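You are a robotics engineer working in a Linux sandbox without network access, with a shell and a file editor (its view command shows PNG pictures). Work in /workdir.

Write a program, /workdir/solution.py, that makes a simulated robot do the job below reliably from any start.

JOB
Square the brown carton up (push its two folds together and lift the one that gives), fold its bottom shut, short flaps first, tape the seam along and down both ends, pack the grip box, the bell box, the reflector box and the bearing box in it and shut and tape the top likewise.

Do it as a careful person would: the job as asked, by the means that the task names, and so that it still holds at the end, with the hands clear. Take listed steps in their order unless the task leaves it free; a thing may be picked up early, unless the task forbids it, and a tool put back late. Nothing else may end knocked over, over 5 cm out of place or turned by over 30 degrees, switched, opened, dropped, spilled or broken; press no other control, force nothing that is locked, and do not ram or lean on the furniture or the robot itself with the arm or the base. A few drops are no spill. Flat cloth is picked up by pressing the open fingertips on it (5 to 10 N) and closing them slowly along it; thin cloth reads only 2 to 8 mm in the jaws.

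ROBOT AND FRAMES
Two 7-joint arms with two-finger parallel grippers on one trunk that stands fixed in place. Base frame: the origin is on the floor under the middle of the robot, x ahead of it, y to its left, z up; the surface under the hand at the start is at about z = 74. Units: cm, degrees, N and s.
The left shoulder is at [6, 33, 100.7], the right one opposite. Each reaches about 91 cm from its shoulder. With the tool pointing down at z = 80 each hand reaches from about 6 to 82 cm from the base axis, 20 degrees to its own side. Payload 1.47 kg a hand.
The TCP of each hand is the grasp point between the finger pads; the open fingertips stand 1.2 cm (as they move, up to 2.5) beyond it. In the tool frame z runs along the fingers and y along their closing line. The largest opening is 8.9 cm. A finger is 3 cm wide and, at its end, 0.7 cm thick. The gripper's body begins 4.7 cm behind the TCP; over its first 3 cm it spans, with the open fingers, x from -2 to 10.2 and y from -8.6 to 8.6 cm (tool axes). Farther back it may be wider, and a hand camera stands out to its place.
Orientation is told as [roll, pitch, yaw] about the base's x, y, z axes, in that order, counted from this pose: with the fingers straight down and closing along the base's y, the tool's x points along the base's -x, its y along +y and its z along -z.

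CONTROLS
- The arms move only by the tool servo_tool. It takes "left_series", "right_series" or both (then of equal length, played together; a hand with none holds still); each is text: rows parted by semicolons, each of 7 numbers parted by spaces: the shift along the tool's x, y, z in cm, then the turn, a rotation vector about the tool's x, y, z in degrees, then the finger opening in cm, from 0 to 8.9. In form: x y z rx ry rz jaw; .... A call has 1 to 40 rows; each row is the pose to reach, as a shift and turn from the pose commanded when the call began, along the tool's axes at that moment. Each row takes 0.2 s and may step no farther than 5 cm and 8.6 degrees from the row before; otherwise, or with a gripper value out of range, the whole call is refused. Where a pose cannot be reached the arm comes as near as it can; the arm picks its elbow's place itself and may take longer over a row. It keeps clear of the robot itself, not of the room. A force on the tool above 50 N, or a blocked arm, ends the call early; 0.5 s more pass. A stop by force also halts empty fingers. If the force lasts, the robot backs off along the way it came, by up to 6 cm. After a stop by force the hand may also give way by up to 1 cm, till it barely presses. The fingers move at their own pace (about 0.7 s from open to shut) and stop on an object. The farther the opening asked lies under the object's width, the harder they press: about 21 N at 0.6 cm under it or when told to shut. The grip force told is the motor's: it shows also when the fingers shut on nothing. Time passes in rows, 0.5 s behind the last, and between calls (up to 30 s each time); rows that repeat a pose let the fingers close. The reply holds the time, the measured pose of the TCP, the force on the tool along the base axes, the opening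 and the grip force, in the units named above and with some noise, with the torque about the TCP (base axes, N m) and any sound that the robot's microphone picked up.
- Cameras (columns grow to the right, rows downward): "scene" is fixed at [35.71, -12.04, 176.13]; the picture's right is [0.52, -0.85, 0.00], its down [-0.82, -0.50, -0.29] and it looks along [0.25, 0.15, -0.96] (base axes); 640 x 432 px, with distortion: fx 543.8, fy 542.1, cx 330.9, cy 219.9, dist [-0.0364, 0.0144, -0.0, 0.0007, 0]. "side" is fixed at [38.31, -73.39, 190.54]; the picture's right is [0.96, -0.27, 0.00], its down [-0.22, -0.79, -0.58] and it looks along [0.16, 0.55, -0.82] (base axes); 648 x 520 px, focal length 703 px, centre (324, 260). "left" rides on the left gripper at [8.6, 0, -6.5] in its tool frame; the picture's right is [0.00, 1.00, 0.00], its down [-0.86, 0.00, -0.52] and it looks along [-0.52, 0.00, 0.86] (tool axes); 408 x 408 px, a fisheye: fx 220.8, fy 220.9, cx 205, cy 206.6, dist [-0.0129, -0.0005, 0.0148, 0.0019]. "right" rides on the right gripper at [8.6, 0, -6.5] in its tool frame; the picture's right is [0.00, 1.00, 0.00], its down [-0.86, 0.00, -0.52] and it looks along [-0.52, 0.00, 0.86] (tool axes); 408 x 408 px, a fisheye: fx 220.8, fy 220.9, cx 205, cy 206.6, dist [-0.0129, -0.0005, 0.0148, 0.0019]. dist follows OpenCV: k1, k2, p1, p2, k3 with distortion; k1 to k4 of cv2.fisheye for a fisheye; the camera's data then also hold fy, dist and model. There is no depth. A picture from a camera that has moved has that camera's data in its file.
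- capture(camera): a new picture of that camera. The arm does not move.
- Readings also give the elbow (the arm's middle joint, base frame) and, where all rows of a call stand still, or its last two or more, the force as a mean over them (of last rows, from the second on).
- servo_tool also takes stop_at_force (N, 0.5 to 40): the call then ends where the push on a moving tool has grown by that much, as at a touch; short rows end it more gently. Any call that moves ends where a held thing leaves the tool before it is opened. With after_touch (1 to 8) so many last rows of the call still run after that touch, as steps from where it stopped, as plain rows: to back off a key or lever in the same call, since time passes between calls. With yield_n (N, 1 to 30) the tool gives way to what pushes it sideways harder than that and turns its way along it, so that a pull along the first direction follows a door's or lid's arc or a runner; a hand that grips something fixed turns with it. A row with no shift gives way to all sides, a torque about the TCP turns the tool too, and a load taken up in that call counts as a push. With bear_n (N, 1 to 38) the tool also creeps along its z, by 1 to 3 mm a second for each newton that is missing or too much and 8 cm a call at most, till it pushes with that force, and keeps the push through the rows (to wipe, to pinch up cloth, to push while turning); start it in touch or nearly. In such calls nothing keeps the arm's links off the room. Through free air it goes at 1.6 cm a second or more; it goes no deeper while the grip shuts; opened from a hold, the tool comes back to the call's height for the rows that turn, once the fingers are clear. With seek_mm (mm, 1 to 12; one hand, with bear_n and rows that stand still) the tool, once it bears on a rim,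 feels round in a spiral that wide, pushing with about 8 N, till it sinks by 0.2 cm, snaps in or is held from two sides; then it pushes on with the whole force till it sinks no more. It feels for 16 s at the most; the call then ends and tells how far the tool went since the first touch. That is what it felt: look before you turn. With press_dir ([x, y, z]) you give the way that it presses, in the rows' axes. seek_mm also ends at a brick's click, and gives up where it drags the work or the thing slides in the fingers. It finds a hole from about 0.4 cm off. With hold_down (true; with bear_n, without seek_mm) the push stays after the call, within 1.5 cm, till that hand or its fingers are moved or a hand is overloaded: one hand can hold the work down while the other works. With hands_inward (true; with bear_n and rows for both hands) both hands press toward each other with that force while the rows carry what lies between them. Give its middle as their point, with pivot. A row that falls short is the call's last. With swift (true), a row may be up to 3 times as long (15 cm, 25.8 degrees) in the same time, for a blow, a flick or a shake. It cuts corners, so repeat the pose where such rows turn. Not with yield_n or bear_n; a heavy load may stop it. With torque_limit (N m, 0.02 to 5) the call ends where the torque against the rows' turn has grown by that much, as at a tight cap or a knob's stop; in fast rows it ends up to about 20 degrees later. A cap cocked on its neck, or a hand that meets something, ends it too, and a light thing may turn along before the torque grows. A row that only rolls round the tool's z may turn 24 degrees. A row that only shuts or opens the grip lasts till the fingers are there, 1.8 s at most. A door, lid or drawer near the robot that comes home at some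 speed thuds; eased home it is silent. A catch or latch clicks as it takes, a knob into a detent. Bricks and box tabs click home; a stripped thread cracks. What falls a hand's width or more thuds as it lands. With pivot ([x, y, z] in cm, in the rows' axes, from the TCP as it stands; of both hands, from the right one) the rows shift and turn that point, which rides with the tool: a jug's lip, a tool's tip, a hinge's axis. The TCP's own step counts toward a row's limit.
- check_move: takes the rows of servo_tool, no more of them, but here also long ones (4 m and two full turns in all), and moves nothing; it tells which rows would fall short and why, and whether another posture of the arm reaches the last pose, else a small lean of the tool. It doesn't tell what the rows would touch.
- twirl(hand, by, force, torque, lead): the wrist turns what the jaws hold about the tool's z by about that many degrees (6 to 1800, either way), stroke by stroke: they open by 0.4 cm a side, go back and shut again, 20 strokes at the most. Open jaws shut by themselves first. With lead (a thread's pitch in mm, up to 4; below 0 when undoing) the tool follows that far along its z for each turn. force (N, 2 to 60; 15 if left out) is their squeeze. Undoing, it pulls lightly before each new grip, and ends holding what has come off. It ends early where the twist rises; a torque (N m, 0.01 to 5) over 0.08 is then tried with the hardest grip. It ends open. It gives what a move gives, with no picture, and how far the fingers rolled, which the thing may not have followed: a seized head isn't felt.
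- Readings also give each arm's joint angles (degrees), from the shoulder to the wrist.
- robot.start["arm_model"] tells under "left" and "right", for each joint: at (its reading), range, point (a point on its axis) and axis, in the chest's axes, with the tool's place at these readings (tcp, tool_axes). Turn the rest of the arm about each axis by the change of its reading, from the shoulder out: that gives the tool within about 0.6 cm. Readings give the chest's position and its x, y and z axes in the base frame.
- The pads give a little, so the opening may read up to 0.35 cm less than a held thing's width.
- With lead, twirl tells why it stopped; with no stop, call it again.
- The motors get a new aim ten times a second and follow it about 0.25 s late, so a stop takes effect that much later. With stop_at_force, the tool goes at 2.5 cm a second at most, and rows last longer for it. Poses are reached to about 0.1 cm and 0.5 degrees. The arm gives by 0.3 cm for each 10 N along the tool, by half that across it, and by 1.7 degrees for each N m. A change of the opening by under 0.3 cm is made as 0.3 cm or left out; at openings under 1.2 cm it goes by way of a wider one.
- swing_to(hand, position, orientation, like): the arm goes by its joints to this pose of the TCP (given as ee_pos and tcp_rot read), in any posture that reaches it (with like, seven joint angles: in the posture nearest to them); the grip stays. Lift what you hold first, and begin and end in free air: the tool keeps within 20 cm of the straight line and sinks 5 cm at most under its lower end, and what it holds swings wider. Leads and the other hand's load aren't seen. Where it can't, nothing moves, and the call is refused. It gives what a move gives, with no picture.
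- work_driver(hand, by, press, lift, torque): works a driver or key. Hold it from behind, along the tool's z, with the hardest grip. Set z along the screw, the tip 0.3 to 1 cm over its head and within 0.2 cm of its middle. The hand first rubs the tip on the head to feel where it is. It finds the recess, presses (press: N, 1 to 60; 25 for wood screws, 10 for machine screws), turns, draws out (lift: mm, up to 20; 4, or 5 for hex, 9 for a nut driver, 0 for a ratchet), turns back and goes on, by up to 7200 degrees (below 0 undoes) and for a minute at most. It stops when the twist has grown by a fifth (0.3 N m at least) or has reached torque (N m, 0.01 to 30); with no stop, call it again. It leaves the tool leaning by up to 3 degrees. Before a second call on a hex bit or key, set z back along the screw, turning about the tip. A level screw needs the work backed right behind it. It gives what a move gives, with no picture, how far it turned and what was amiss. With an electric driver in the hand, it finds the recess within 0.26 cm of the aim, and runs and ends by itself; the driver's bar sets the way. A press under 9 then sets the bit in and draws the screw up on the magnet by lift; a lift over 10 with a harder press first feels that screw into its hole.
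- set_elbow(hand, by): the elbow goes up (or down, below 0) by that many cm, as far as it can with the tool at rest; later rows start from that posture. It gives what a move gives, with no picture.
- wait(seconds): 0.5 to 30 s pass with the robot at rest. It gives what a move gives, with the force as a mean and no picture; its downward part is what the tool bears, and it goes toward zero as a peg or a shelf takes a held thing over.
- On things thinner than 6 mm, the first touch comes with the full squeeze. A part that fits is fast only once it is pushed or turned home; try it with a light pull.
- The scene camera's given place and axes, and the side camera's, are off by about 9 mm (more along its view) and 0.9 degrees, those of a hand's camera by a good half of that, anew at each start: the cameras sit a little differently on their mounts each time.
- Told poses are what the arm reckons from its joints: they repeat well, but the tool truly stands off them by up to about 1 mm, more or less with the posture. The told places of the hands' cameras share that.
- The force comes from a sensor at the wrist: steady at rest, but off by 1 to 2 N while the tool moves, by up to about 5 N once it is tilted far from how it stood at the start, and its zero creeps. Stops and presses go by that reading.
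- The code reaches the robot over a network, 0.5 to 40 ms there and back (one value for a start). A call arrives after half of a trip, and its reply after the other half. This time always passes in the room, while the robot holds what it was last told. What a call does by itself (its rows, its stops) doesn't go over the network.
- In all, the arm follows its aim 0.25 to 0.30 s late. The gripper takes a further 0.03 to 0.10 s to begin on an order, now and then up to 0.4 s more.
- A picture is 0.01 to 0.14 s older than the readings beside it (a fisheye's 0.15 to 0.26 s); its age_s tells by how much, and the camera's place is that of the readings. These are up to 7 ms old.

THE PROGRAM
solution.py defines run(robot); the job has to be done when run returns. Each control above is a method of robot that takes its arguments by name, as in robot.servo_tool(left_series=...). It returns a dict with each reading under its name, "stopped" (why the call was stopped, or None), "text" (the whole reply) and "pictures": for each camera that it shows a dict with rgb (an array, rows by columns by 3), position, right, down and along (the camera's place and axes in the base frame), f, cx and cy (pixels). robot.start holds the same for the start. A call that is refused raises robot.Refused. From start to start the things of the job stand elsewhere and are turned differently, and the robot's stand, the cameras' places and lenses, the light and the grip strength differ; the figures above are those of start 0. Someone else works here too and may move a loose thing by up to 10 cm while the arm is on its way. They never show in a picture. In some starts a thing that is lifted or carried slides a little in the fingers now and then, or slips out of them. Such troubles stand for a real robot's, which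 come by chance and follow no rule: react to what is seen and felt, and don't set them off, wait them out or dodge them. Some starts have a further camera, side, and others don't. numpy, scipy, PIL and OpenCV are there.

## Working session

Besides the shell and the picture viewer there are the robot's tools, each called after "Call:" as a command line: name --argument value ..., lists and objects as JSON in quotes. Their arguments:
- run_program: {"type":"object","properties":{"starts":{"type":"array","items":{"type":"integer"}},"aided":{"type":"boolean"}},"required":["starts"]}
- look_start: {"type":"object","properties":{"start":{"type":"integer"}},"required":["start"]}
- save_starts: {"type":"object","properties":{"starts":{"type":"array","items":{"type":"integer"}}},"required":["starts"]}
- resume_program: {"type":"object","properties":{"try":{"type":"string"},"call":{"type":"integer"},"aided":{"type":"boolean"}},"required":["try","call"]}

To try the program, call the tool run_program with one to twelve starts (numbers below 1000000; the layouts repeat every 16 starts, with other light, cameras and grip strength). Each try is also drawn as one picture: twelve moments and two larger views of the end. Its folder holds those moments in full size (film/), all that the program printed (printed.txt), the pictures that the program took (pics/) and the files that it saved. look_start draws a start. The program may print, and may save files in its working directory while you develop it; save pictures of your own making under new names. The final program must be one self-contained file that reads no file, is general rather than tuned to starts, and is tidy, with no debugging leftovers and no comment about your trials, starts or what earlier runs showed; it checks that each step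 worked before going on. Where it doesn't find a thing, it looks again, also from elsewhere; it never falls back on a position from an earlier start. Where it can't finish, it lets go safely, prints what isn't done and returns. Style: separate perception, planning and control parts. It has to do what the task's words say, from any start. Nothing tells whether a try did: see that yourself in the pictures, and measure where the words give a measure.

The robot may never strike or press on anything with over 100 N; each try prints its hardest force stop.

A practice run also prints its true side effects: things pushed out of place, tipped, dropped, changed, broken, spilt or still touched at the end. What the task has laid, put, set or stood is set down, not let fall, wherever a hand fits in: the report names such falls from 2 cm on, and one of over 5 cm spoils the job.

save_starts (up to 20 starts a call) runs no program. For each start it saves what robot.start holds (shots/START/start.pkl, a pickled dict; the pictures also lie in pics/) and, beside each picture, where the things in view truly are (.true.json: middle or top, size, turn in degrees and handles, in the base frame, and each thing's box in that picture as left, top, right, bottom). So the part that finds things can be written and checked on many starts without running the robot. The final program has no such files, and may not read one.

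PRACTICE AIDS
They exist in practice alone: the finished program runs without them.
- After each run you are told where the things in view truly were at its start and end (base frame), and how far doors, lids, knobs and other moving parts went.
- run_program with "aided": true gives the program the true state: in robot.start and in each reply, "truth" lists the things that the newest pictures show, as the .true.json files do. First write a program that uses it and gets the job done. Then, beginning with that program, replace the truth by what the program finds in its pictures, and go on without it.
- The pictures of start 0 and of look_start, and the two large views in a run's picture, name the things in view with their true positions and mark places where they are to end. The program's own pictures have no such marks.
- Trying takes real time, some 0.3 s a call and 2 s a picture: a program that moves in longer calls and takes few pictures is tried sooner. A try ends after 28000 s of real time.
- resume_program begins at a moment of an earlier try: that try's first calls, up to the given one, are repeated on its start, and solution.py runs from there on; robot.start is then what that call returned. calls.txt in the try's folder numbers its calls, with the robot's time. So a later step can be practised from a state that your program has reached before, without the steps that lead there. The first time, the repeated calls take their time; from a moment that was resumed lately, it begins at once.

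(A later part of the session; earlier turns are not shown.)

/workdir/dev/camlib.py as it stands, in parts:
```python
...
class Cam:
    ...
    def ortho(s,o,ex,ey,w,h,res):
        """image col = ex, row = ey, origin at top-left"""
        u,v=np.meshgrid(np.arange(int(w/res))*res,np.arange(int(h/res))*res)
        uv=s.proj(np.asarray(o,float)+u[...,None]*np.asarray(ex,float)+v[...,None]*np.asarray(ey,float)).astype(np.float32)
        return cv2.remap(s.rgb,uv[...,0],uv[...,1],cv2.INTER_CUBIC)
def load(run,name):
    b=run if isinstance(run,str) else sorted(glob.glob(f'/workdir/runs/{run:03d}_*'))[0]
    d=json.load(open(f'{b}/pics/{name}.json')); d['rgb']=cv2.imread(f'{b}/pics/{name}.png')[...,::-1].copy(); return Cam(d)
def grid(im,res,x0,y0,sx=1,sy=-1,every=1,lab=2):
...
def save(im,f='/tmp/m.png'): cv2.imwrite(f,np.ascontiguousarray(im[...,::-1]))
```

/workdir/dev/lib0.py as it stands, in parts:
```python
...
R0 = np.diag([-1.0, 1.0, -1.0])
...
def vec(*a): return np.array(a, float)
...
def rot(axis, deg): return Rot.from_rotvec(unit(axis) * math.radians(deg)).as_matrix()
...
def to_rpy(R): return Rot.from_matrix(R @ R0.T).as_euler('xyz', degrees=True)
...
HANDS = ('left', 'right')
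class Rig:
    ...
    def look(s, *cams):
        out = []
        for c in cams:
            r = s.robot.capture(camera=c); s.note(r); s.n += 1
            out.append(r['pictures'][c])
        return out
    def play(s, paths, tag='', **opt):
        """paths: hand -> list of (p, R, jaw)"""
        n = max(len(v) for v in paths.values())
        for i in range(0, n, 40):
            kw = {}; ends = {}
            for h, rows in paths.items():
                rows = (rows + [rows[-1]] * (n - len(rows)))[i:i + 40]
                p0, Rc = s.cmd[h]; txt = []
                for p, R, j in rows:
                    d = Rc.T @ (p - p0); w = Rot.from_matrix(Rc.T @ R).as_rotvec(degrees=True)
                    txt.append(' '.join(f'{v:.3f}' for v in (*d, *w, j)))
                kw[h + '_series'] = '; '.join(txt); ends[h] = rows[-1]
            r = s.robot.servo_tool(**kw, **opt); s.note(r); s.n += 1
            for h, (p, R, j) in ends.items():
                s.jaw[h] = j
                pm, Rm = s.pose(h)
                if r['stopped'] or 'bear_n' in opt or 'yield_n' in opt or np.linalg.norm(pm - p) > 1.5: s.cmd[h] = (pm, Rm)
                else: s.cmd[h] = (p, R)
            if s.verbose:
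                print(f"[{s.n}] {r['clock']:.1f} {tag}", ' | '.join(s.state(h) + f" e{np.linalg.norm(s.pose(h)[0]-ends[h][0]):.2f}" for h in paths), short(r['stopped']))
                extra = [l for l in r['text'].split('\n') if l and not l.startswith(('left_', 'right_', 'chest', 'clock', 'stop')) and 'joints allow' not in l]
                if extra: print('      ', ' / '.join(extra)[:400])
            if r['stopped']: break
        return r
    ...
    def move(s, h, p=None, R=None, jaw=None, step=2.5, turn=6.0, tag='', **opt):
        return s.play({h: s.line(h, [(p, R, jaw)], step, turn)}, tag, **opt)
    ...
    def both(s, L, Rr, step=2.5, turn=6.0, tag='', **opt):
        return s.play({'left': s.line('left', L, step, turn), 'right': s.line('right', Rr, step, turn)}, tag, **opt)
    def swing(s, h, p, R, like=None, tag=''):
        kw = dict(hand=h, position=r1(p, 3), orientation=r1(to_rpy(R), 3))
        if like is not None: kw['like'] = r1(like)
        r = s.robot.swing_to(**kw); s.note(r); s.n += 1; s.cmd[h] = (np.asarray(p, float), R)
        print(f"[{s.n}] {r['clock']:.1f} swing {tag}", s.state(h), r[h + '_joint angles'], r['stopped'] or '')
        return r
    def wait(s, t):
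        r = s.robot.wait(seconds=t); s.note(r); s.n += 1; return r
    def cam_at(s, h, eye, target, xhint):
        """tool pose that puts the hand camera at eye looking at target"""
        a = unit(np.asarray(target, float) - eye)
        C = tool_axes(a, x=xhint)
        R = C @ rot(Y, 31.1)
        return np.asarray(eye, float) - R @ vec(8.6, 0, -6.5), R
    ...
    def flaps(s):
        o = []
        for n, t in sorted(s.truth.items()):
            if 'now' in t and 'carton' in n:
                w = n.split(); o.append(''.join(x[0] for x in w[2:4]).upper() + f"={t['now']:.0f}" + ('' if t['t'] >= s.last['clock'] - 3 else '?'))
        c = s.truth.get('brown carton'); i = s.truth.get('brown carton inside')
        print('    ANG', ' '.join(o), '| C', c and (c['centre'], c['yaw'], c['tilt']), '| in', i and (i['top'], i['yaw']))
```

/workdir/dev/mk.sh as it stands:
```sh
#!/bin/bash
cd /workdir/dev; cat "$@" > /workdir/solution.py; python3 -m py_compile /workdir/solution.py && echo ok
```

Call:
run_program --starts '[14]' --aided true

```text
start 14: the program ran to its end; ended at 25 s after 21 calls; force stops 0; side effects: carton is still touched; carton left is still touched; carton back is still touched; picture: runs/005_start14/film.png
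truly, at the start (base frame, cm): grip box middle [65.0, 16.5, 75.9], turned -90.0 degrees; brown carton inside top [54.2, -13.0, 81.3], turned -90.0 degrees; bell box middle [52.0, 16.5, 76.4], turned -90.0 degrees; reflector box middle [52.0, 7.2, 75.7], turned -90.0 degrees; bearing box middle [64.5, 7.2, 75.9], turned -90.0 degrees; brown carton front bottom flap middle [50.1, -13.0, 74.2], turned to 0.0 degrees (shut 90.0, open 0.0); brown carton left bottom flap middle [50.5, -10.0, 74.8], turned to 0.0 degrees (shut 90.0, open 0.0); brown carton back bottom flap middle [50.1, -27.0, 75.1], turned to 0.0 degrees (shut 90.0, open 0.0); brown carton left wall middle [58.5, -10.0, 74.8], turned to 2.0 degrees (shut 90.0, open 0.0); brown carton right bottom flap middle [50.5, -30.0, 74.4], turned to -0.0 degrees (shut 90.0, open 0.0); brown carton back wall middle [58.5, -27.0, 75.1], turned to 178.0 degrees (shut 90.0, open 0.0); brown carton right wall middle [58.5, -30.0, 74.4], turned to 2.0 degrees (shut 90.0, open 0.0); brown carton left top flap middle [66.4, -10.0, 74.8], turned to 0.0 degrees (shut 90.0, open 0.0); brown carton front top flap middle [66.8, -13.0, 74.2], turned to 0.0 degrees (shut 90.0, open 0.0); brown carton back top flap middle [66.8, -27.0, 75.1], turned to 0.0 degrees (shut 90.0, open 0.0); black spares tray middle [59.5, 12.0, 74.7], turned -90.0 degrees
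truly, at the end (base frame, cm): grip box middle [65.0, 16.5, 75.9], turned -90.0 degrees; brown carton inside top [54.8, -12.0, 81.3], turned -91.0 degrees; bell box middle [52.0, 16.5, 76.4], turned -90.0 degrees; reflector box middle [52.0, 7.2, 75.7], turned -90.0 degrees; bearing box middle [64.5, 7.2, 75.9], turned -90.0 degrees; brown carton left wall middle [59.0, -8.9, 75.3], turned to 6.2 degrees (shut 90.0, open 0.0); brown carton right wall middle [58.8, -29.0, 74.9], turned to 6.2 degrees (shut 90.0, open 0.0); brown carton left top flap middle [67.0, -9.1, 75.3], turned to 0.0 degrees (shut 90.0, open 0.0); brown carton left bottom flap middle [51.0, -8.8, 75.3], turned to 0.0 degrees (shut 90.0, open 0.0); brown carton back wall middle [58.8, -25.9, 76.1], turned to 173.8 degrees (shut 90.0, open 0.0); brown carton right top flap middle [66.7, -29.1, 74.9], turned to -0.0 degrees (shut 90.0, open 0.0); brown carton right bottom flap middle [50.8, -28.9, 74.9], turned to -0.0 degrees (shut 90.0, open 0.0); black spares tray middle [59.5, 12.0, 74.7], turned -90.0 degrees; brown carton front top flap middle [67.4, -12.1, 74.2], turned to 0.0 degrees (shut 90.0, open 0.0); brown carton front bottom flap middle [50.6, -11.9, 74.2], turned to 0.0 degrees (shut 90.0, open 0.0); brown carton back top flap middle [67.2, -26.0, 76.1], turned to 0.0 degrees (shut 90.0, open 0.0)
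truly, parts that move: brown carton front bottom flap turns from 90 (shut) to 0 (open) degrees: 0 at the start, 0 to 0 on the way, 0 at the end; brown carton left bottom flap turns from 90 (shut) to 0 (open) degrees: 0 at the start, 0 to 0 on the way, 0 at the end; brown carton back bottom flap turns from 90 (shut) to 0 (open) degrees: 0 at the start, 0 to 0 on the way, 0 at the end; brown carton left wall turns from 90 (shut) to 0 (open) degrees: 2 at the start, 2 to 6.2 on the way, 6.2 at the end; brown carton right bottom flap turns from 90 (shut) to 0 (open) degrees: -0 at the start, -0 to -0 on the way, -0 at the end; brown carton back wall turns from 90 (shut) to 0 (open) degrees: 178 at the start, 173.8 to 178 on the way, 173.8 at the end; brown carton right wall turns from 90 (shut) to 0 (open) degrees: 2 at the start, 2 to 6.2 on the way, 6.2 at the end; brown carton left top flap turns from 90 (shut) to 0 (open) degrees: 0 at the start, 0 to 0 on the way, 0 at the end
8.56, -37.23, 77.45] r[3.3, 0.1, -0.5] F[-0.1, -9.0, 0.1] T[-0.17, -0.02, -0.01] w0.0 g9.9 e0.72 
    ANG BB=0? BT=0 BW=178 FB=0 FT=0 LB=0 LT=0 LW=2 RB=-0 RT=-0 RW=2 | C None | in ([54.4, -11.7, 81.6], -90.0)
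[13] 20.3  l p[58.82, -1.28, 76.49] r[-2.9, -0.1, 0.5] F[-1.2, 12.3, 2.4] T[0.23, 0.04, -0.08] w0.0 g15.6 e1.13 | r p[58.58, -37.25, 77.43] r[3.1, 0.1, -0.7] F[0.0, -12.7, 0.0] T[-0.22, -0.04, -0.01] w0.0 g10.7 e1.00 
    ANG BB=0? BT=0 BW=178 FB=0 FT=0 LB=0 LT=0 LW=2 RB=-0 RT=-0 RW=2 | C None | in ([54.4, -11.7, 81.6], -90.0)
[14] 21.1  l p[58.87, -1.3, 76.49] r[-2.7, 0.0, 0.6] F[-2.2, 15.9, 4.0] T[0.27, 0.04, -0.11] w0.0 g16.0 e1.36 | r p[58.51, -37.23, 77.42] r[2.9, 0.1, -0.8] F[-0.3, -15.8, 0.8] T[-0.23, -0.02, 0.04] w0.0 g11.5 e1.22 
    ANG BB=0? BT=0 BW=174 FB=0 FT=0 LB=0 LT=0 LW=6 RB=-0 RT=-0 RW=6 | C None | in ([54.5, -12.0, 81.3], -90.0)
[15] 21.8  l p[58.98, -1.33, 76.48] r[-2.5, 0.0, 0.7] F[-1.3, 17.9, 4.2] T[0.31, 0.05, -0.13] w0.0 g15.8 e1.60 | r p[58.56, -37.24, 77.42] r[2.7, 0.1, -0.9] F[-0.5, -18.8, 1.1] T[-0.26, -0.03, 0.04] w0.0 g11.1 e1.48 
    ANG BB=0? BT=0 BW=174 FB=0 FT=0 LB=0 LT=0 LW=6 RB=-0 RT=-0 RW=6 | C None | in ([54.6, -12.0, 81.3], -90.0)
[16] 22.6  l p[58.99, -1.34, 76.48] r[-2.3, 0.0, 0.8] F[-2.0, 20.5, 5.0] T[0.35, 0.07, -0.14] w0.0 g15.8 e0.24 | r p[58.59, -37.24, 77.43] r[2.6, 0.1, -1.0] F[-0.3, -20.9, 1.2] T[-0.29, 0.01, 0.07] w0.0 g10.4 e1.73 
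    ANG BB=0? BT=0 BW=174 FB=0 FT=0 LB=0 LT=0 LW=6 RB=-0 RT=-0 RW=6 | C None | in ([54.6, -12.0, 81.3], -90.0)
[17] 23.3  l p[59.08, -1.32, 76.48] r[-2.1, 0.0, 0.8] F[-3.1, 24.1, 6.3] T[0.41, 0.06, -0.19] w0.0 g15.2 e0.52 | r p[58.6, -37.23, 77.46] r[2.4, 0.1, -1.2] F[-0.3, -24.2, 1.3] T[-0.36, 0.0, 0.09] w0.0 g10.8 e0.24 
    ANG BB=0? BT=0 BW=174 FB=0 FT=0 LB=0 LT=0 LW=6 RB=-0 RT=-0 RW=6 | C None | in ([54.6, -12.0, 81.3], -91.0)
[18] 24.1  l p[59.12, -1.33, 76.48] r[-1.9, 0.0, 0.9] F[-3.9, 26.8, 7.6] T[0.46, 0.07, -0.24] w0.0 g15.9 e0.76 | r p[58.58, -37.22, 77.48] r[2.3, 0.1, -1.3] F[-0.2, -26.6, 1.6] T[-0.37, -0.03, 0.1] w0.0 g10.9 e0.48 
    ANG BB=0? BT=0 BW=174 FB=0 FT=0 LB=0 LT=0 LW=6 RB=-0 RT=-0 RW=6 | C None | in ([54.7, -12.0, 81.3], -91.0)
[19] 24.9  l p[59.23, -1.37, 76.48] r[-1.6, 0.0, 1.0] F[-4.3, 30.2, 8.0] T[0.48, 0.06, -0.25] w0.0 g15.3 e0.99 | r p[58.65, -37.22, 77.53] r[2.1, 0.1, -1.5] F[-0.7, -29.9, 2.1] T[-0.44, -0.01, 0.13] w0.0 g10.8 e0.74 
    ANG BB=0? BT=0 BW=174 FB=0 FT=0 LB=0 LT=0 LW=6 RB=-0 RT=-0 RW=6 | C None | in ([54.8, -12.0, 81.3], -91.0)
```

```bash
cd /workdir/dev && cat > e2.py <<'E'
def run(robot):
    g = Rig(robot)
    xc=58.5; yA=-3.0; yB=-23.0; yC=-37.0
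    RL = rot(X,-4)@R0   # fingers point toward -y
    RR = rot(X,4)@R0
    tipL=vec(xc,yA+1.5,76); tipR=vec(xc,yC-1.5,76)
    g.verbose=False
    g.both([(tipL-2.5*RL[:,2]+vec(0,0,8),RL,0),(tipL-2.5*RL[:,2],)],[(tipR-2.5*RR[:,2]+vec(0,0,8),RR,0),(tipR-2.5*RR[:,2],)],step=3)
    for h in HANDS:
        g.move(h,g.cmd[h][0]-3*Z,step=0.25,stop_at_force=3,tag='table')
        g.move(h,g.cmd[h][0]+0.05*Z)
    g.verbose=True
    g.move('right',g.cmd['right'][0]+4*Y,step=0.15,stop_at_force=3,tag='C')
    g.look('scene')
    pl=g.cmd['left'][0].copy(); pr=g.cmd['right'][0].copy()
    tl=pl+2.5*RL[:,2]; tr=pr+2.5*RR[:,2]
    def rows(b,pre):
        c,s=math.cos(math.radians(b)),math.sin(math.radians(b))
        lean=np.interp(b,[0,30,80],[4,8,42])
        R=rot(X,-lean)@R0
        t=tl-pre*Y+Z*(0.7*math.sin(math.radians(lean)))
        L=(t-2.5*R[:,2],R,0)
        R2=rot(X,np.interp(b,[0,30,90],[4,8,40]))@R0
        t2=tr+vec(0,14*(1-c)+pre,14*s-0.5-np.interp(b,[0,20,90],[0,0,1.5]))
        return L,(t2-2.5*R2[:,2],R2,0)
    prev=(2,0)
    for a,pre in ((2,0.8),(8,1.5),(15,0.8),(25,0.4),(40,0.2),(60,0.1),(80,0),(90,0),(100,0)):
        q=[rows(prev[0]+(a-prev[0])*k,prev[1]+(pre-prev[1])*k) for k in np.linspace(0,1,7)[1:]]
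        prev=(a,pre)
        g.play({'left':[x[0] for x in q],'right':[x[1] for x in q]},tag=f'arc{a}'); g.flaps()
        if a in (60,90): g.look('side')
    g.look('scene','right','left')
    g.move('right',g.cmd['right'][0]-6*Y,step=0.5); g.flaps()
    g.look('side'); g.flaps()
    g.wait(10); g.look('side'); g.flaps()
E
./mk.sh lib0.py e2.py
```

```text
ok
```

Call:
run_program --starts '[14]' --aided true

```text
start 14: the program ran to its end; ended at 43 s after 25 calls; force stops 0; side effects: carton right is still touched; picture: runs/006_start14/film.png
truly, at the start (base frame, cm): grip box middle [65.0, 16.5, 75.9], turned -90.0 degrees; brown carton inside top [54.2, -13.0, 81.3], turned -90.0 degrees; bell box middle [52.0, 16.5, 76.4], turned -90.0 degrees; reflector box middle [52.0, 7.2, 75.7], turned -90.0 degrees; bearing box middle [64.5, 7.2, 75.9], turned -90.0 degrees; brown carton front bottom flap middle [50.1, -13.0, 74.2], turned to 0.0 degrees (shut 90.0, open 0.0); brown carton left bottom flap middle [50.5, -10.0, 74.8], turned to 0.0 degrees (shut 90.0, open 0.0); brown carton back bottom flap middle [50.1, -27.0, 75.1], turned to 0.0 degrees (shut 90.0, open 0.0); brown carton left wall middle [58.5, -10.0, 74.8], turned to 2.0 degrees (shut 90.0, open 0.0); brown carton right bottom flap middle [50.5, -30.0, 74.4], turned to -0.0 degrees (shut 90.0, open 0.0); brown carton back wall middle [58.5, -27.0, 75.1], turned to 178.0 degrees (shut 90.0, open 0.0); brown carton right wall middle [58.5, -30.0, 74.4], turned to 2.0 degrees (shut 90.0, open 0.0); brown carton left top flap middle [66.4, -10.0, 74.8], turned to 0.0 degrees (shut 90.0, open 0.0); brown carton front top flap middle [66.8, -13.0, 74.2], turned to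 0.0 degrees (shut 90.0, open 0.0); brown carton back top flap middle [66.8, -27.0, 75.1], turned to 0.0 degrees (shut 90.0, open 0.0); black spares tray middle [59.5, 12.0, 74.7], turned -90.0 degrees
truly, at the end (base frame, cm): brown carton middle [58.1, -14.7, 74.2], turned -89.0 degrees; grip box middle [65.0, 16.5, 75.9], turned -90.0 degrees; brown carton inside top [53.9, -14.8, 81.3], turned -89.0 degrees; bell box middle [52.0, 16.5, 76.4], turned -90.0 degrees; reflector box middle [52.0, 7.2, 75.7], turned -90.0 degrees; bearing box middle [64.5, 7.2, 75.9], turned -90.0 degrees; brown carton right wall middle [58.2, -25.5, 81.3], turned to 84.8 degrees (shut 90.0, open 0.0); brown carton left wall middle [58.0, -5.2, 81.4], turned to 84.8 degrees (shut 90.0, open 0.0); brown carton left top flap middle [66.0, -5.1, 81.4], turned to 0.0 degrees (shut 90.0, open 0.0); brown carton right bottom flap middle [50.2, -25.6, 81.3], turned to -0.0 degrees (shut 90.0, open 0.0); brown carton right top flap middle [66.2, -25.5, 81.3], turned to -0.0 degrees (shut 90.0, open 0.0); brown carton left bottom flap middle [50.0, -5.2, 81.4], turned to 0.0 degrees (shut 90.0, open 0.0); brown carton back wall middle [58.1, -16.0, 88.5], turned to 95.2 degrees (shut 90.0, open 0.0); black spares tray middle [59.5, 12.0, 74.7], turned -90.0 degrees; brown carton back bottom flap middle [49.8, -16.0, 88.5], turned to 0.0 degrees (shut 90.0, open 0.0); brown carton back top flap middle [66.5, -15.9, 88.5], turned to 0.0 degrees (shut 90.0, open 0.0)
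truly, parts that move: brown carton front bottom flap turns from 90 (shut) to 0 (open) degrees: 0 at the start, 0 to 0.1 on the way, 0.1 at the end; brown carton left bottom flap turns from 90 (shut) to 0 (open) degrees: 0 at the start, 0 to 0 on the way, 0 at the end; brown carton back bottom flap turns from 90 (shut) to 0 (open) degrees: 0 at the start, 0 to 0 on the way, 0 at the end; brown carton left wall turns from 90 (shut) to 0 (open) degrees: 2 at the start, 2 to 125.9 on the way, 84.8 at the end; brown carton right bottom flap turns from 90 (shut) to 0 (open) degrees: -0 at the start, -0 to -0 on the way, -0 at the end; brown carton back wall turns from 90 (shut) to 0 (open) degrees: 178 at the start, 54.2 to 178 on the way, 95.2 at the end; brown carton right wall turns from 90 (shut) to 0 (open) degrees: 2 at the start, 2 to 125.9 on the way, 84.8 at the end; brown carton left top flap turns from 90 (shut) to 0 (open) degrees: 0 at the start, 0 to 0 on the way, 0 at the end
.8, 1.6] T[0.26, -0.13, -0.04] w0.0 g15.5 e0.63 | r p[58.62, -36.01, 82.08] r[7.2, -0.2, -0.6] F[-0.7, -21.6, 7.2] T[-0.25, -0.02, -0.01] w0.0 g10.3 e0.42 
    ANG BB=0? BT=0 BW=154 FB=0 FT=0 LB=0 LT=0 LW=26 RB=-0 RT=-0 RW=26 | C None | in ([54.5, -12.0, 81.3], -90.0)
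[12] 22.0 arc40 l p[58.69, -0.94, 76.51] r[-14.7, -0.3, 0.7] F[1.2, 19.1, 0.1] T[0.28, 0.01, 0.0] w0.0 g15.9 e0.31 | r p[58.67, -34.06, 85.11] r[13.7, -0.4, 0.0] F[0.0, -15.5, 10.9] T[-0.12, -0.03, 0.05] w0.0 g11.1 e0.67 
    ANG BB=0? BT=0 BW=137 FB=0 FT=0 LB=0 LT=0 LW=43 RB=-0 RT=-0 RW=43 | C None | in ([54.4, -12.2, 81.3], -90.0)
[13] 23.7 arc60 l p[58.55, -0.71, 76.42] r[-28.9, -0.3, 0.4] F[0.4, 13.7, -1.3] T[0.14, -0.04, 0.03] w0.0 g16.3 e0.26 | r p[58.66, -30.32, 87.95] r[25.1, -0.8, 0.2] F[0.3, -8.6, 13.6] T[0.09, -0.04, 0.02] w0.0 g11.1 e1.19 
    ANG BB=0 BT=0 BW=114 FB=0 FT=0 LB=0 LT=0 LW=66 RB=-0 RT=-0 RW=66 | C None | in ([54.3, -12.7, 81.5], -90.0)
[15] 25.6 arc80 l p[58.37, -0.81, 76.31] r[-42.8, -0.1, -0.1] F[0.1, 7.0, -1.0] T[0.07, -0.03, 0.0] w0.0 g15.7 e0.91 | r p[58.53, -25.85, 89.01] r[36.0, -0.8, 0.5] F[-0.1, -1.8, 13.0] T[0.03, -0.1, -0.02] w0.0 g10.5 e1.50 
    ANG BB=0 BT=0 BW=90 FB=0 FT=0 LB=0 LT=0 LW=90 RB=-0 RT=-0 RW=66 | C None | in ([54.2, -13.5, 81.6], -89.0)
[16] 27.4 arc90 l p[58.19, -1.24, 76.42] r[-43.1, 0.0, -0.5] F[0.4, 2.1, -0.2] T[0.03, -0.01, 0.02] w0.0 g16.2 e1.36 | r p[58.16, -24.67, 87.13] r[39.5, 0.6, 0.3] F[-0.5, -0.5, 1.6] T[-0.24, -0.11, 0.02] w0.0 g11.5 e0.84 
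    ANG BB=0 BT=0 BW=83 FB=0 FT=0 LB=0 LT=0 LW=97 RB=-0? RT=-0 RW=66? | C None | in ([54.0, -13.9, 81.5], -89.0)
[18] 29.2 arc100 l p[58.32, -0.86, 76.29] r[-43.9, 0.2, -0.1] F[0.7, 3.6, -1.2] T[-0.25, 0.05, -0.02] w0.0 g15.6 e0.97 | r p[58.22, -22.63, 86.94] r[39.5, 0.7, 0.1] F[0.1, -2.0, 1.1] T[-0.19, -0.03, 0.02] w0.0 g11.1 e0.85 
    ANG BB=0 BT=0 BW=56 FB=0 FT=0 LB=0 LT=0 LW=124 RB=-0 RT=-0 RW=124 | C ([58.3, -16.9, 75.4], -90.0, 1) | in ([54.1, -17.1, 82.6], -90.0)
[22] 32.3  r p[58.15, -28.21, 86.91] r[39.9, 0.6, 0.3] F[-0.6, 1.1, 0.3] T[-0.2, -0.1, -0.02] w0.0 g11.2 e0.86 
    ANG BB=0 BT=0 BW=95 FB=0? FT=0 LB=0 LT=0 LW=85 RB=-0 RT=-0 RW=85 | C ([58.1, -14.8, 74.2], -89.0, 0) | in ([54.0, -17.5, 82.4], -89.0)
    ANG BB=0 BT=0 BW=95 FB=0? FT=0 LB=0 LT=0 LW=85 RB=-0 RT=-0 RW=85 | C ([58.1, -14.8, 74.2], -89.0, 0) | in ([54.0, -17.5, 82.4], -89.0)
    ANG BB=0 BT=0 BW=95 FB=0? FT=0 LB=0 LT=0 LW=85 RB=-0 RT=-0 RW=85 | C ([58.1, -14.7, 74.2], -89.0, 0) | in ([54.0, -17.5, 82.4], -89.0)
```

```bash
cd /workdir/dev; ./mont.py 6 side,right,left 3: 4 0.75; grep -v ANG ../runs/006_start14/printed.txt | cut -c1-230 | head -6
```

```text
['018_side.png', '021_side.png', '025_right.png', '026_left.png', '028_side.png', '031_side.png'] (780, 1944, 3)
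[6] 13.1 C r p[58.49, -37.32, 76.48] r[4.1, 0.0, 0.0] F[-0.1, -0.7, 0.1] T[-0.04, -0.02, 0.0] w0.0 g11.3 e2.56 TOUCH
[8] 14.9 arc2 l p[58.71, -1.24, 76.47] r[-3.6, 0.1, 0.4] F[-0.2, 9.1, 0.3] T[0.21, 0.02, -0.05] w0.0 g16.0 e0.99 | r p[58.54, -37.31, 76.49] r[3.6, 0.0, -0.6] F[0.0, -9.8, 0.6] T[-0.16, -0.01, 0.0] w0.0 g10.6 e0.79 
[9] 16.7 arc8 l p[58.89, -1.27, 76.47] r[-3.8, 0.1, 0.4] F[-1.9, 17.9, 2.9] T[0.35, 0.04, -0.11] w0.0 g16.2 e1.65 | r p[58.6, -37.24, 77.92] r[4.1, 0.0, -0.9] F[0.3, -17.9, 1.1] T[-0.3, 0.0, 0.01] w0.0 g10.8 e1.51 
[10] 18.5 arc15 l p[58.93, -1.23, 76.47] r[-5.2, -0.2, 0.8] F[1.5, 26.2, 2.8] T[0.49, -0.01, -0.18] w0.0 g15.3 e1.00 | r p[58.58, -36.87, 79.85] r[5.3, 0.0, -0.7] F[-0.2, -27.0, 5.2] T[-0.35, 0.01, -0.02] w0.0 g10.9 e0.79 
[11] 20.2 arc25 l p[58.86, -1.16, 76.52] r[-7.0, -0.5, 0.8] F[1.5, 22.8, 1.6] T[0.26, -0.13, -0.04] w0.0 g15.5 e0.63 | r p[58.62, -36.01, 82.08] r[7.2, -0.2, -0.6] F[-0.7, -21.6, 7.2] T[-0.25, -0.02, -0.01] w0.0 g10.3 e0.42 
[12] 22.0 arc40 l p[58.69, -0.94, 76.51] r[-14.7, -0.3, 0.7] F[1.2, 19.1, 0.1] T[0.28, 0.01, 0.0] w0.0 g15.9 e0.31 | r p[58.67, -34.06, 85.11] r[13.7, -0.4, 0.0] F[0.0, -15.5, 10.9] T[-0.12, -0.03, 0.05] w0.0 g11.1 e0.67 
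```

View /tmp/m.png

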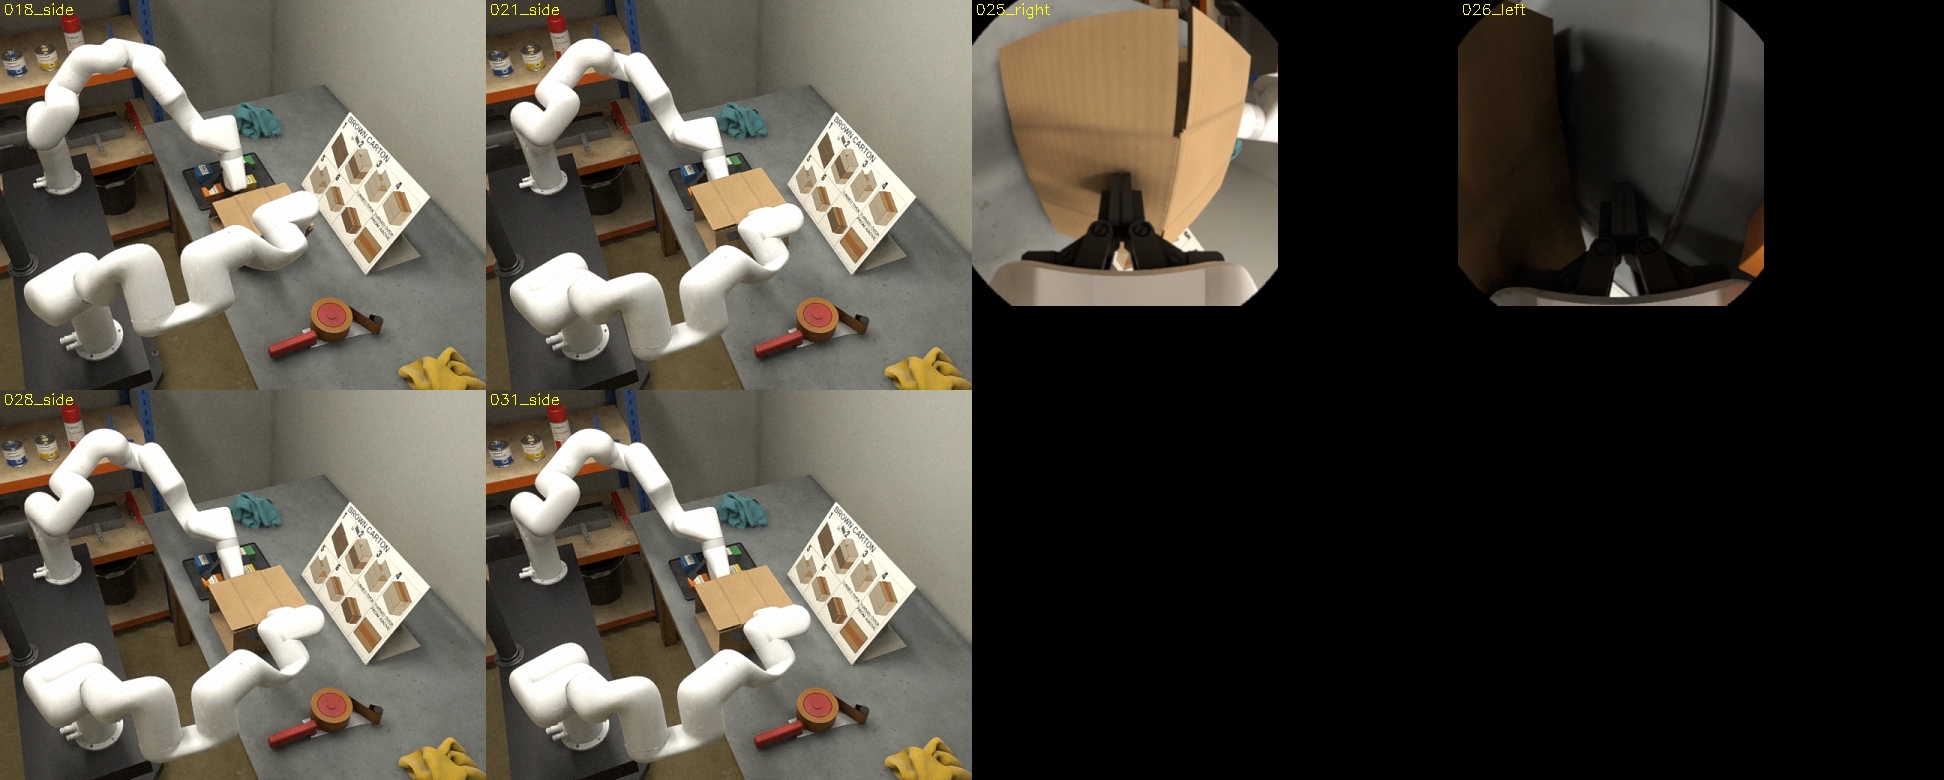

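```bash
cd /workdir/dev && python3 - <<'E'
s=open('lib0.py').read()
s=s.replace("""                if r['stopped'] or 'bear_n' in opt or 'yield_n' in opt or np.linalg.norm(pm - p) > 1.5: s.cmd[h] = (pm, Rm)""","""                if r['stopped'] or 'bear_n' in opt or 'yield_n' in opt or (h + ' hand out of reach') in r['text']: s.cmd[h] = (pm, Rm)""")
open('lib0.py','w').write(s)
E
cat > e3.py <<'E'
def run(robot):
    g = Rig(robot)
    g.move('right',g.cmd['right'][0]-5*Y+3*Z,step=1); g.look('side'); g.flaps()
    g.wait(5); g.flaps()
    g.move('left',g.cmd['left'][0]+vec(0,4,6),step=1); g.flaps()
    c=vec(50,-12,104)
    g.both([(vec(52,16,98),),(vec(50,22,108),R0)],[(vec(56,-34,98),),(c,rot(Z,-90)@R0)],step=3)
    print(g.last['left_joint angles'],g.last['right_joint angles'])
    p,R=g.cam_at('left',c+vec(0,34,12),c+vec(0,0,12),-X)
    print(p,to_rpy(R))
    g.swing('left',p,R)
    g.look('left'); print('POSE',g.last['right_ee_pos'],g.last['right_tcp_rot'])
    g.move('right',jaw=8.9); g.look('left'); print('POSE',g.last['right_ee_pos'],g.last['right_tcp_rot'])
    g.move('right',R=rot(Z,-180)@R0,jaw=0); g.look('left'); print('POSE',g.last['right_ee_pos'],g.last['right_tcp_rot'])
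    g.move('right',R=rot(Z,-270)@R0); g.look('left'); print('POSE',g.last['right_ee_pos'],g.last['right_tcp_rot'])
    g.move('right',jaw=8.9); g.look('left'); print('POSE',g.last['right_ee_pos'],g.last['right_tcp_rot'])
    g.look('side'); g.flaps()
E
./mk.sh lib0.py e3.py; tail -3 ../runs/006_start14/calls.txt
```

```text
ok
23 32.4 s capture
24 42.9 s wait
25 42.9 s capture
```

Call:
resume_program --try "006_start14" --call 25 --aided true

```text
start 14: the program ran to its end; ended at 75 s after 16 calls; force stops 0; side effects: none; picture: runs/007_start14/film.png
truly, at the start (base frame, cm): grip box middle [65.0, 16.5, 75.9], turned -90.0 degrees; brown carton inside top [54.2, -13.0, 81.3], turned -90.0 degrees; bell box middle [52.0, 16.5, 76.4], turned -90.0 degrees; reflector box middle [52.0, 7.2, 75.7], turned -90.0 degrees; bearing box middle [64.5, 7.2, 75.9], turned -90.0 degrees; brown carton front bottom flap middle [50.1, -13.0, 74.2], turned to 0.0 degrees (shut 90.0, open 0.0); brown carton left bottom flap middle [50.5, -10.0, 74.8], turned to 0.0 degrees (shut 90.0, open 0.0); brown carton back bottom flap middle [50.1, -27.0, 75.1], turned to 0.0 degrees (shut 90.0, open 0.0); brown carton left wall middle [58.5, -10.0, 74.8], turned to 2.0 degrees (shut 90.0, open 0.0); brown carton right bottom flap middle [50.5, -30.0, 74.4], turned to -0.0 degrees (shut 90.0, open 0.0); brown carton back wall middle [58.5, -27.0, 75.1], turned to 178.0 degrees (shut 90.0, open 0.0); brown carton right wall middle [58.5, -30.0, 74.4], turned to 2.0 degrees (shut 90.0, open 0.0); brown carton left top flap middle [66.4, -10.0, 74.8], turned to 0.0 degrees (shut 90.0, open 0.0); brown carton front top flap middle [66.8, -13.0, 74.2],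 turned to 0.0 degrees (shut 90.0, open 0.0); brown carton back top flap middle [66.8, -27.0, 75.1], turned to 0.0 degrees (shut 90.0, open 0.0); black spares tray middle [59.5, 12.0, 74.7], turned -90.0 degrees
truly, at the end (base frame, cm): brown carton middle [58.1, -14.7, 74.2], turned -90.0 degrees; grip box middle [65.0, 16.5, 75.9], turned -90.0 degrees; brown carton inside top [53.9, -14.7, 81.3], turned -90.0 degrees; bell box middle [52.0, 16.5, 76.4], turned -90.0 degrees; reflector box middle [52.0, 7.2, 75.7], turned -90.0 degrees; bearing box middle [64.5, 7.2, 75.9], turned -90.0 degrees; brown carton back bottom flap middle [49.8, -20.5, 87.3], turned to 0.0 degrees (shut 90.0, open 0.0); brown carton back wall middle [58.2, -20.5, 87.3], turned to 114.4 degrees (shut 90.0, open 0.0); brown carton left bottom flap middle [50.1, -7.5, 80.8], turned to 0.0 degrees (shut 90.0, open 0.0); brown carton left wall middle [58.0, -7.4, 80.8], turned to 65.6 degrees (shut 90.0, open 0.0); brown carton back top flap middle [66.5, -20.4, 87.3], turned to 0.0 degrees (shut 90.0, open 0.0); brown carton right bottom flap middle [50.2, -27.8, 80.7], turned to -0.0 degrees (shut 90.0, open 0.0); brown carton left top flap middle [66.0, -7.3, 80.8], turned to 0.0 degrees (shut 90.0, open 0.0); brown carton right wall middle [58.2, -27.8, 80.7], turned to 65.6 degrees (shut 90.0, open 0.0); brown carton front bottom flap middle [49.7, -14.8, 74.2], turned to 0.1 degrees (shut 90.0, open 0.0); brown carton right top flap middle [66.2, -27.7, 80.7], turned to -0.0 degrees (shut 90.0, open 0.0)
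truly, parts that move: brown carton front bottom flap turns from 90 (shut) to 0 (open) degrees: 0 at the start, 0 to 0.1 on the way, 0.1 at the end; brown carton left bottom flap turns from 90 (shut) to 0 (open) degrees: 0 at the start, 0 to 0 on the way, 0 at the end; brown carton back bottom flap turns from 90 (shut) to 0 (open) degrees: 0 at the start, 0 to 0 on the way, 0 at the end; brown carton left wall turns from 90 (shut) to 0 (open) degrees: 2 at the start, 2 to 125.9 on the way, 65.6 at the end; brown carton right bottom flap turns from 90 (shut) to 0 (open) degrees: -0 at the start, -0 to -0 on the way, -0 at the end; brown carton back wall turns from 90 (shut) to 0 (open) degrees: 178 at the start, 54.2 to 178 on the way, 114.4 at the end; brown carton right wall turns from 90 (shut) to 0 (open) degrees: 2 at the start, 2 to 125.9 on the way, 65.6 at the end; brown carton left top flap turns from 90 (shut) to 0 (open) degrees: 0 at the start, 0 to 0 on the way, 0 at the end
[1] 44.7  r p[58.2, -33.17, 89.96] r[39.9, 0.6, 0.3] F[-0.6, 1.5, 0.4] T[-0.19, -0.09, -0.03] w0.0 g11.0 e0.11 
    ANG BB=0 BT=0 BW=114 FB=0 FT=0 LB=0 LT=0 LW=66 RB=-0 RW=66 | C ([58.1, -14.7, 74.2], -90.0, 0) | in ([53.9, -14.7, 81.3], -90.0)
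    ANG BB=0 BT=0 BW=114 FB=0 FT=0 LB=0 LT=0 LW=66 RB=-0 RW=66 | C ([58.1, -14.7, 74.2], -90.0, 0) | in ([53.9, -14.7, 81.3], -90.0)
[4] 52.5  l p[58.06, 2.71, 82.41] r[-43.1, -0.1, -0.3] F[-0.5, 0.1, -0.1] T[-0.02, -0.05, 0.04] w0.0 g15.6 e0.10 
    ANG BB=0 BT=0 BW=114 FB=0 FT=0 LB=0 LT=0 LW=66 RB=-0 RW=66 | C ([58.1, -14.7, 74.2], -90.0, 0) | in ([53.9, -14.7, 81.3], -90.0)
[5] 57.2  l p[49.87, 22.04, 107.93] r[-0.2, -0.3, 0.3] F[-0.1, 0.3, 0.0] T[-0.04, -0.01, 0.01] w0.0 g15.2 e0.15 | r p[50.02, -11.87, 103.99] r[-0.2, -0.3, -89.8] F[0.2, 0.4, 0.2] T[-0.02, 0.03, 0.01] w0.0 g10.9 e0.13 
[-83.5, 21.5, 110.8, 103.8, -20.2, 84.1, -149.0] [94.8, 5.8, -72.1, 102.6, 5.5, 76.0, -68.8]
[ 54.00643029  11.99207732 116.        ] [-90.    0.  -31.1]
[6] 63.9 swing  l p[54.05, 12.02, 115.98] r[-90.1, -0.4, -31.2] F[0.1, 0.1, -0.1] T[-0.03, 0.0, 0.0] w0.0 g15.7 [3.8, 32.7, -11.6, 76.6, 82.0, 126.9, 156.2] 
POSE [50.02, -11.94, 103.99] [-0.1, -0.2, -89.8]
[8] 65.5  r p[50.02, -11.94, 103.99] r[-0.2, -0.2, -89.8] F[0.3, 0.4, 0.3] T[-0.06, 0.04, -0.01] w8.84 g0.0 e0.06 
POSE [50.02, -11.94, 103.99] [-0.2, -0.2, -89.8]
[10] 69.3  r p[50.06, -11.98, 103.97] r[0.3, -0.1, 179.8] F[0.0, 0.4, 0.4] T[-0.05, 0.0, 0.01] w0.0 g13.1 e0.07 
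POSE [50.06, -11.98, 103.97] [0.3, -0.1, 179.8]
[12] 73.0  r p[50.03, -11.93, 103.98] r[0.1, 0.2, 90.0] F[0.2, 0.3, 0.3] T[-0.04, 0.02, 0.0] w0.0 g13.5 e0.08 
POSE [50.03, -11.93, 103.98] [0.1, 0.2, 90.0]
[14] 74.6  r p[50.03, -11.94, 103.99] r[0.1, 0.2, 90.0] F[0.1, 0.2, 0.2] T[-0.03, 0.01, 0.0] w8.84 g0.1 e0.07 
POSE [50.03, -11.94, 103.99] [0.1, 0.2, 90.0]
    ANG BB=0 BT=0 BW=114 FB=0 FT=0 LB=0 LT=0 LW=66 RB=-0 RT=-0 RW=66 | C ([58.1, -14.7, 74.2], -90.0, 0) | in ([53.9, -14.7, 81.3], -90.0)
```

```bash
cd /workdir/dev && ls ../runs/007_start14/pics | grep left.png; python3 - <<'E'
from camlib import *
import os
names=sorted(f[:-4] for f in os.listdir('/workdir/runs/007_start14/pics') if f.endswith('left.png'))[-5:]
res=0.06; ims=[]
for n in (names[0],names[1],names[2],names[3]):
    c=load(7,n)
    im=c.ortho([50+15,-11.94,104+33],[-1,0,0],[0,0,-1],30,38,res)
    ims.append(grid(im,res,15,33,sx=-1,sy=-1,every=1,lab=2))
save(np.hstack(ims))
E
```

```text
042_left.png
044_left.png
047_left.png
049_left.png
052_left.png
```

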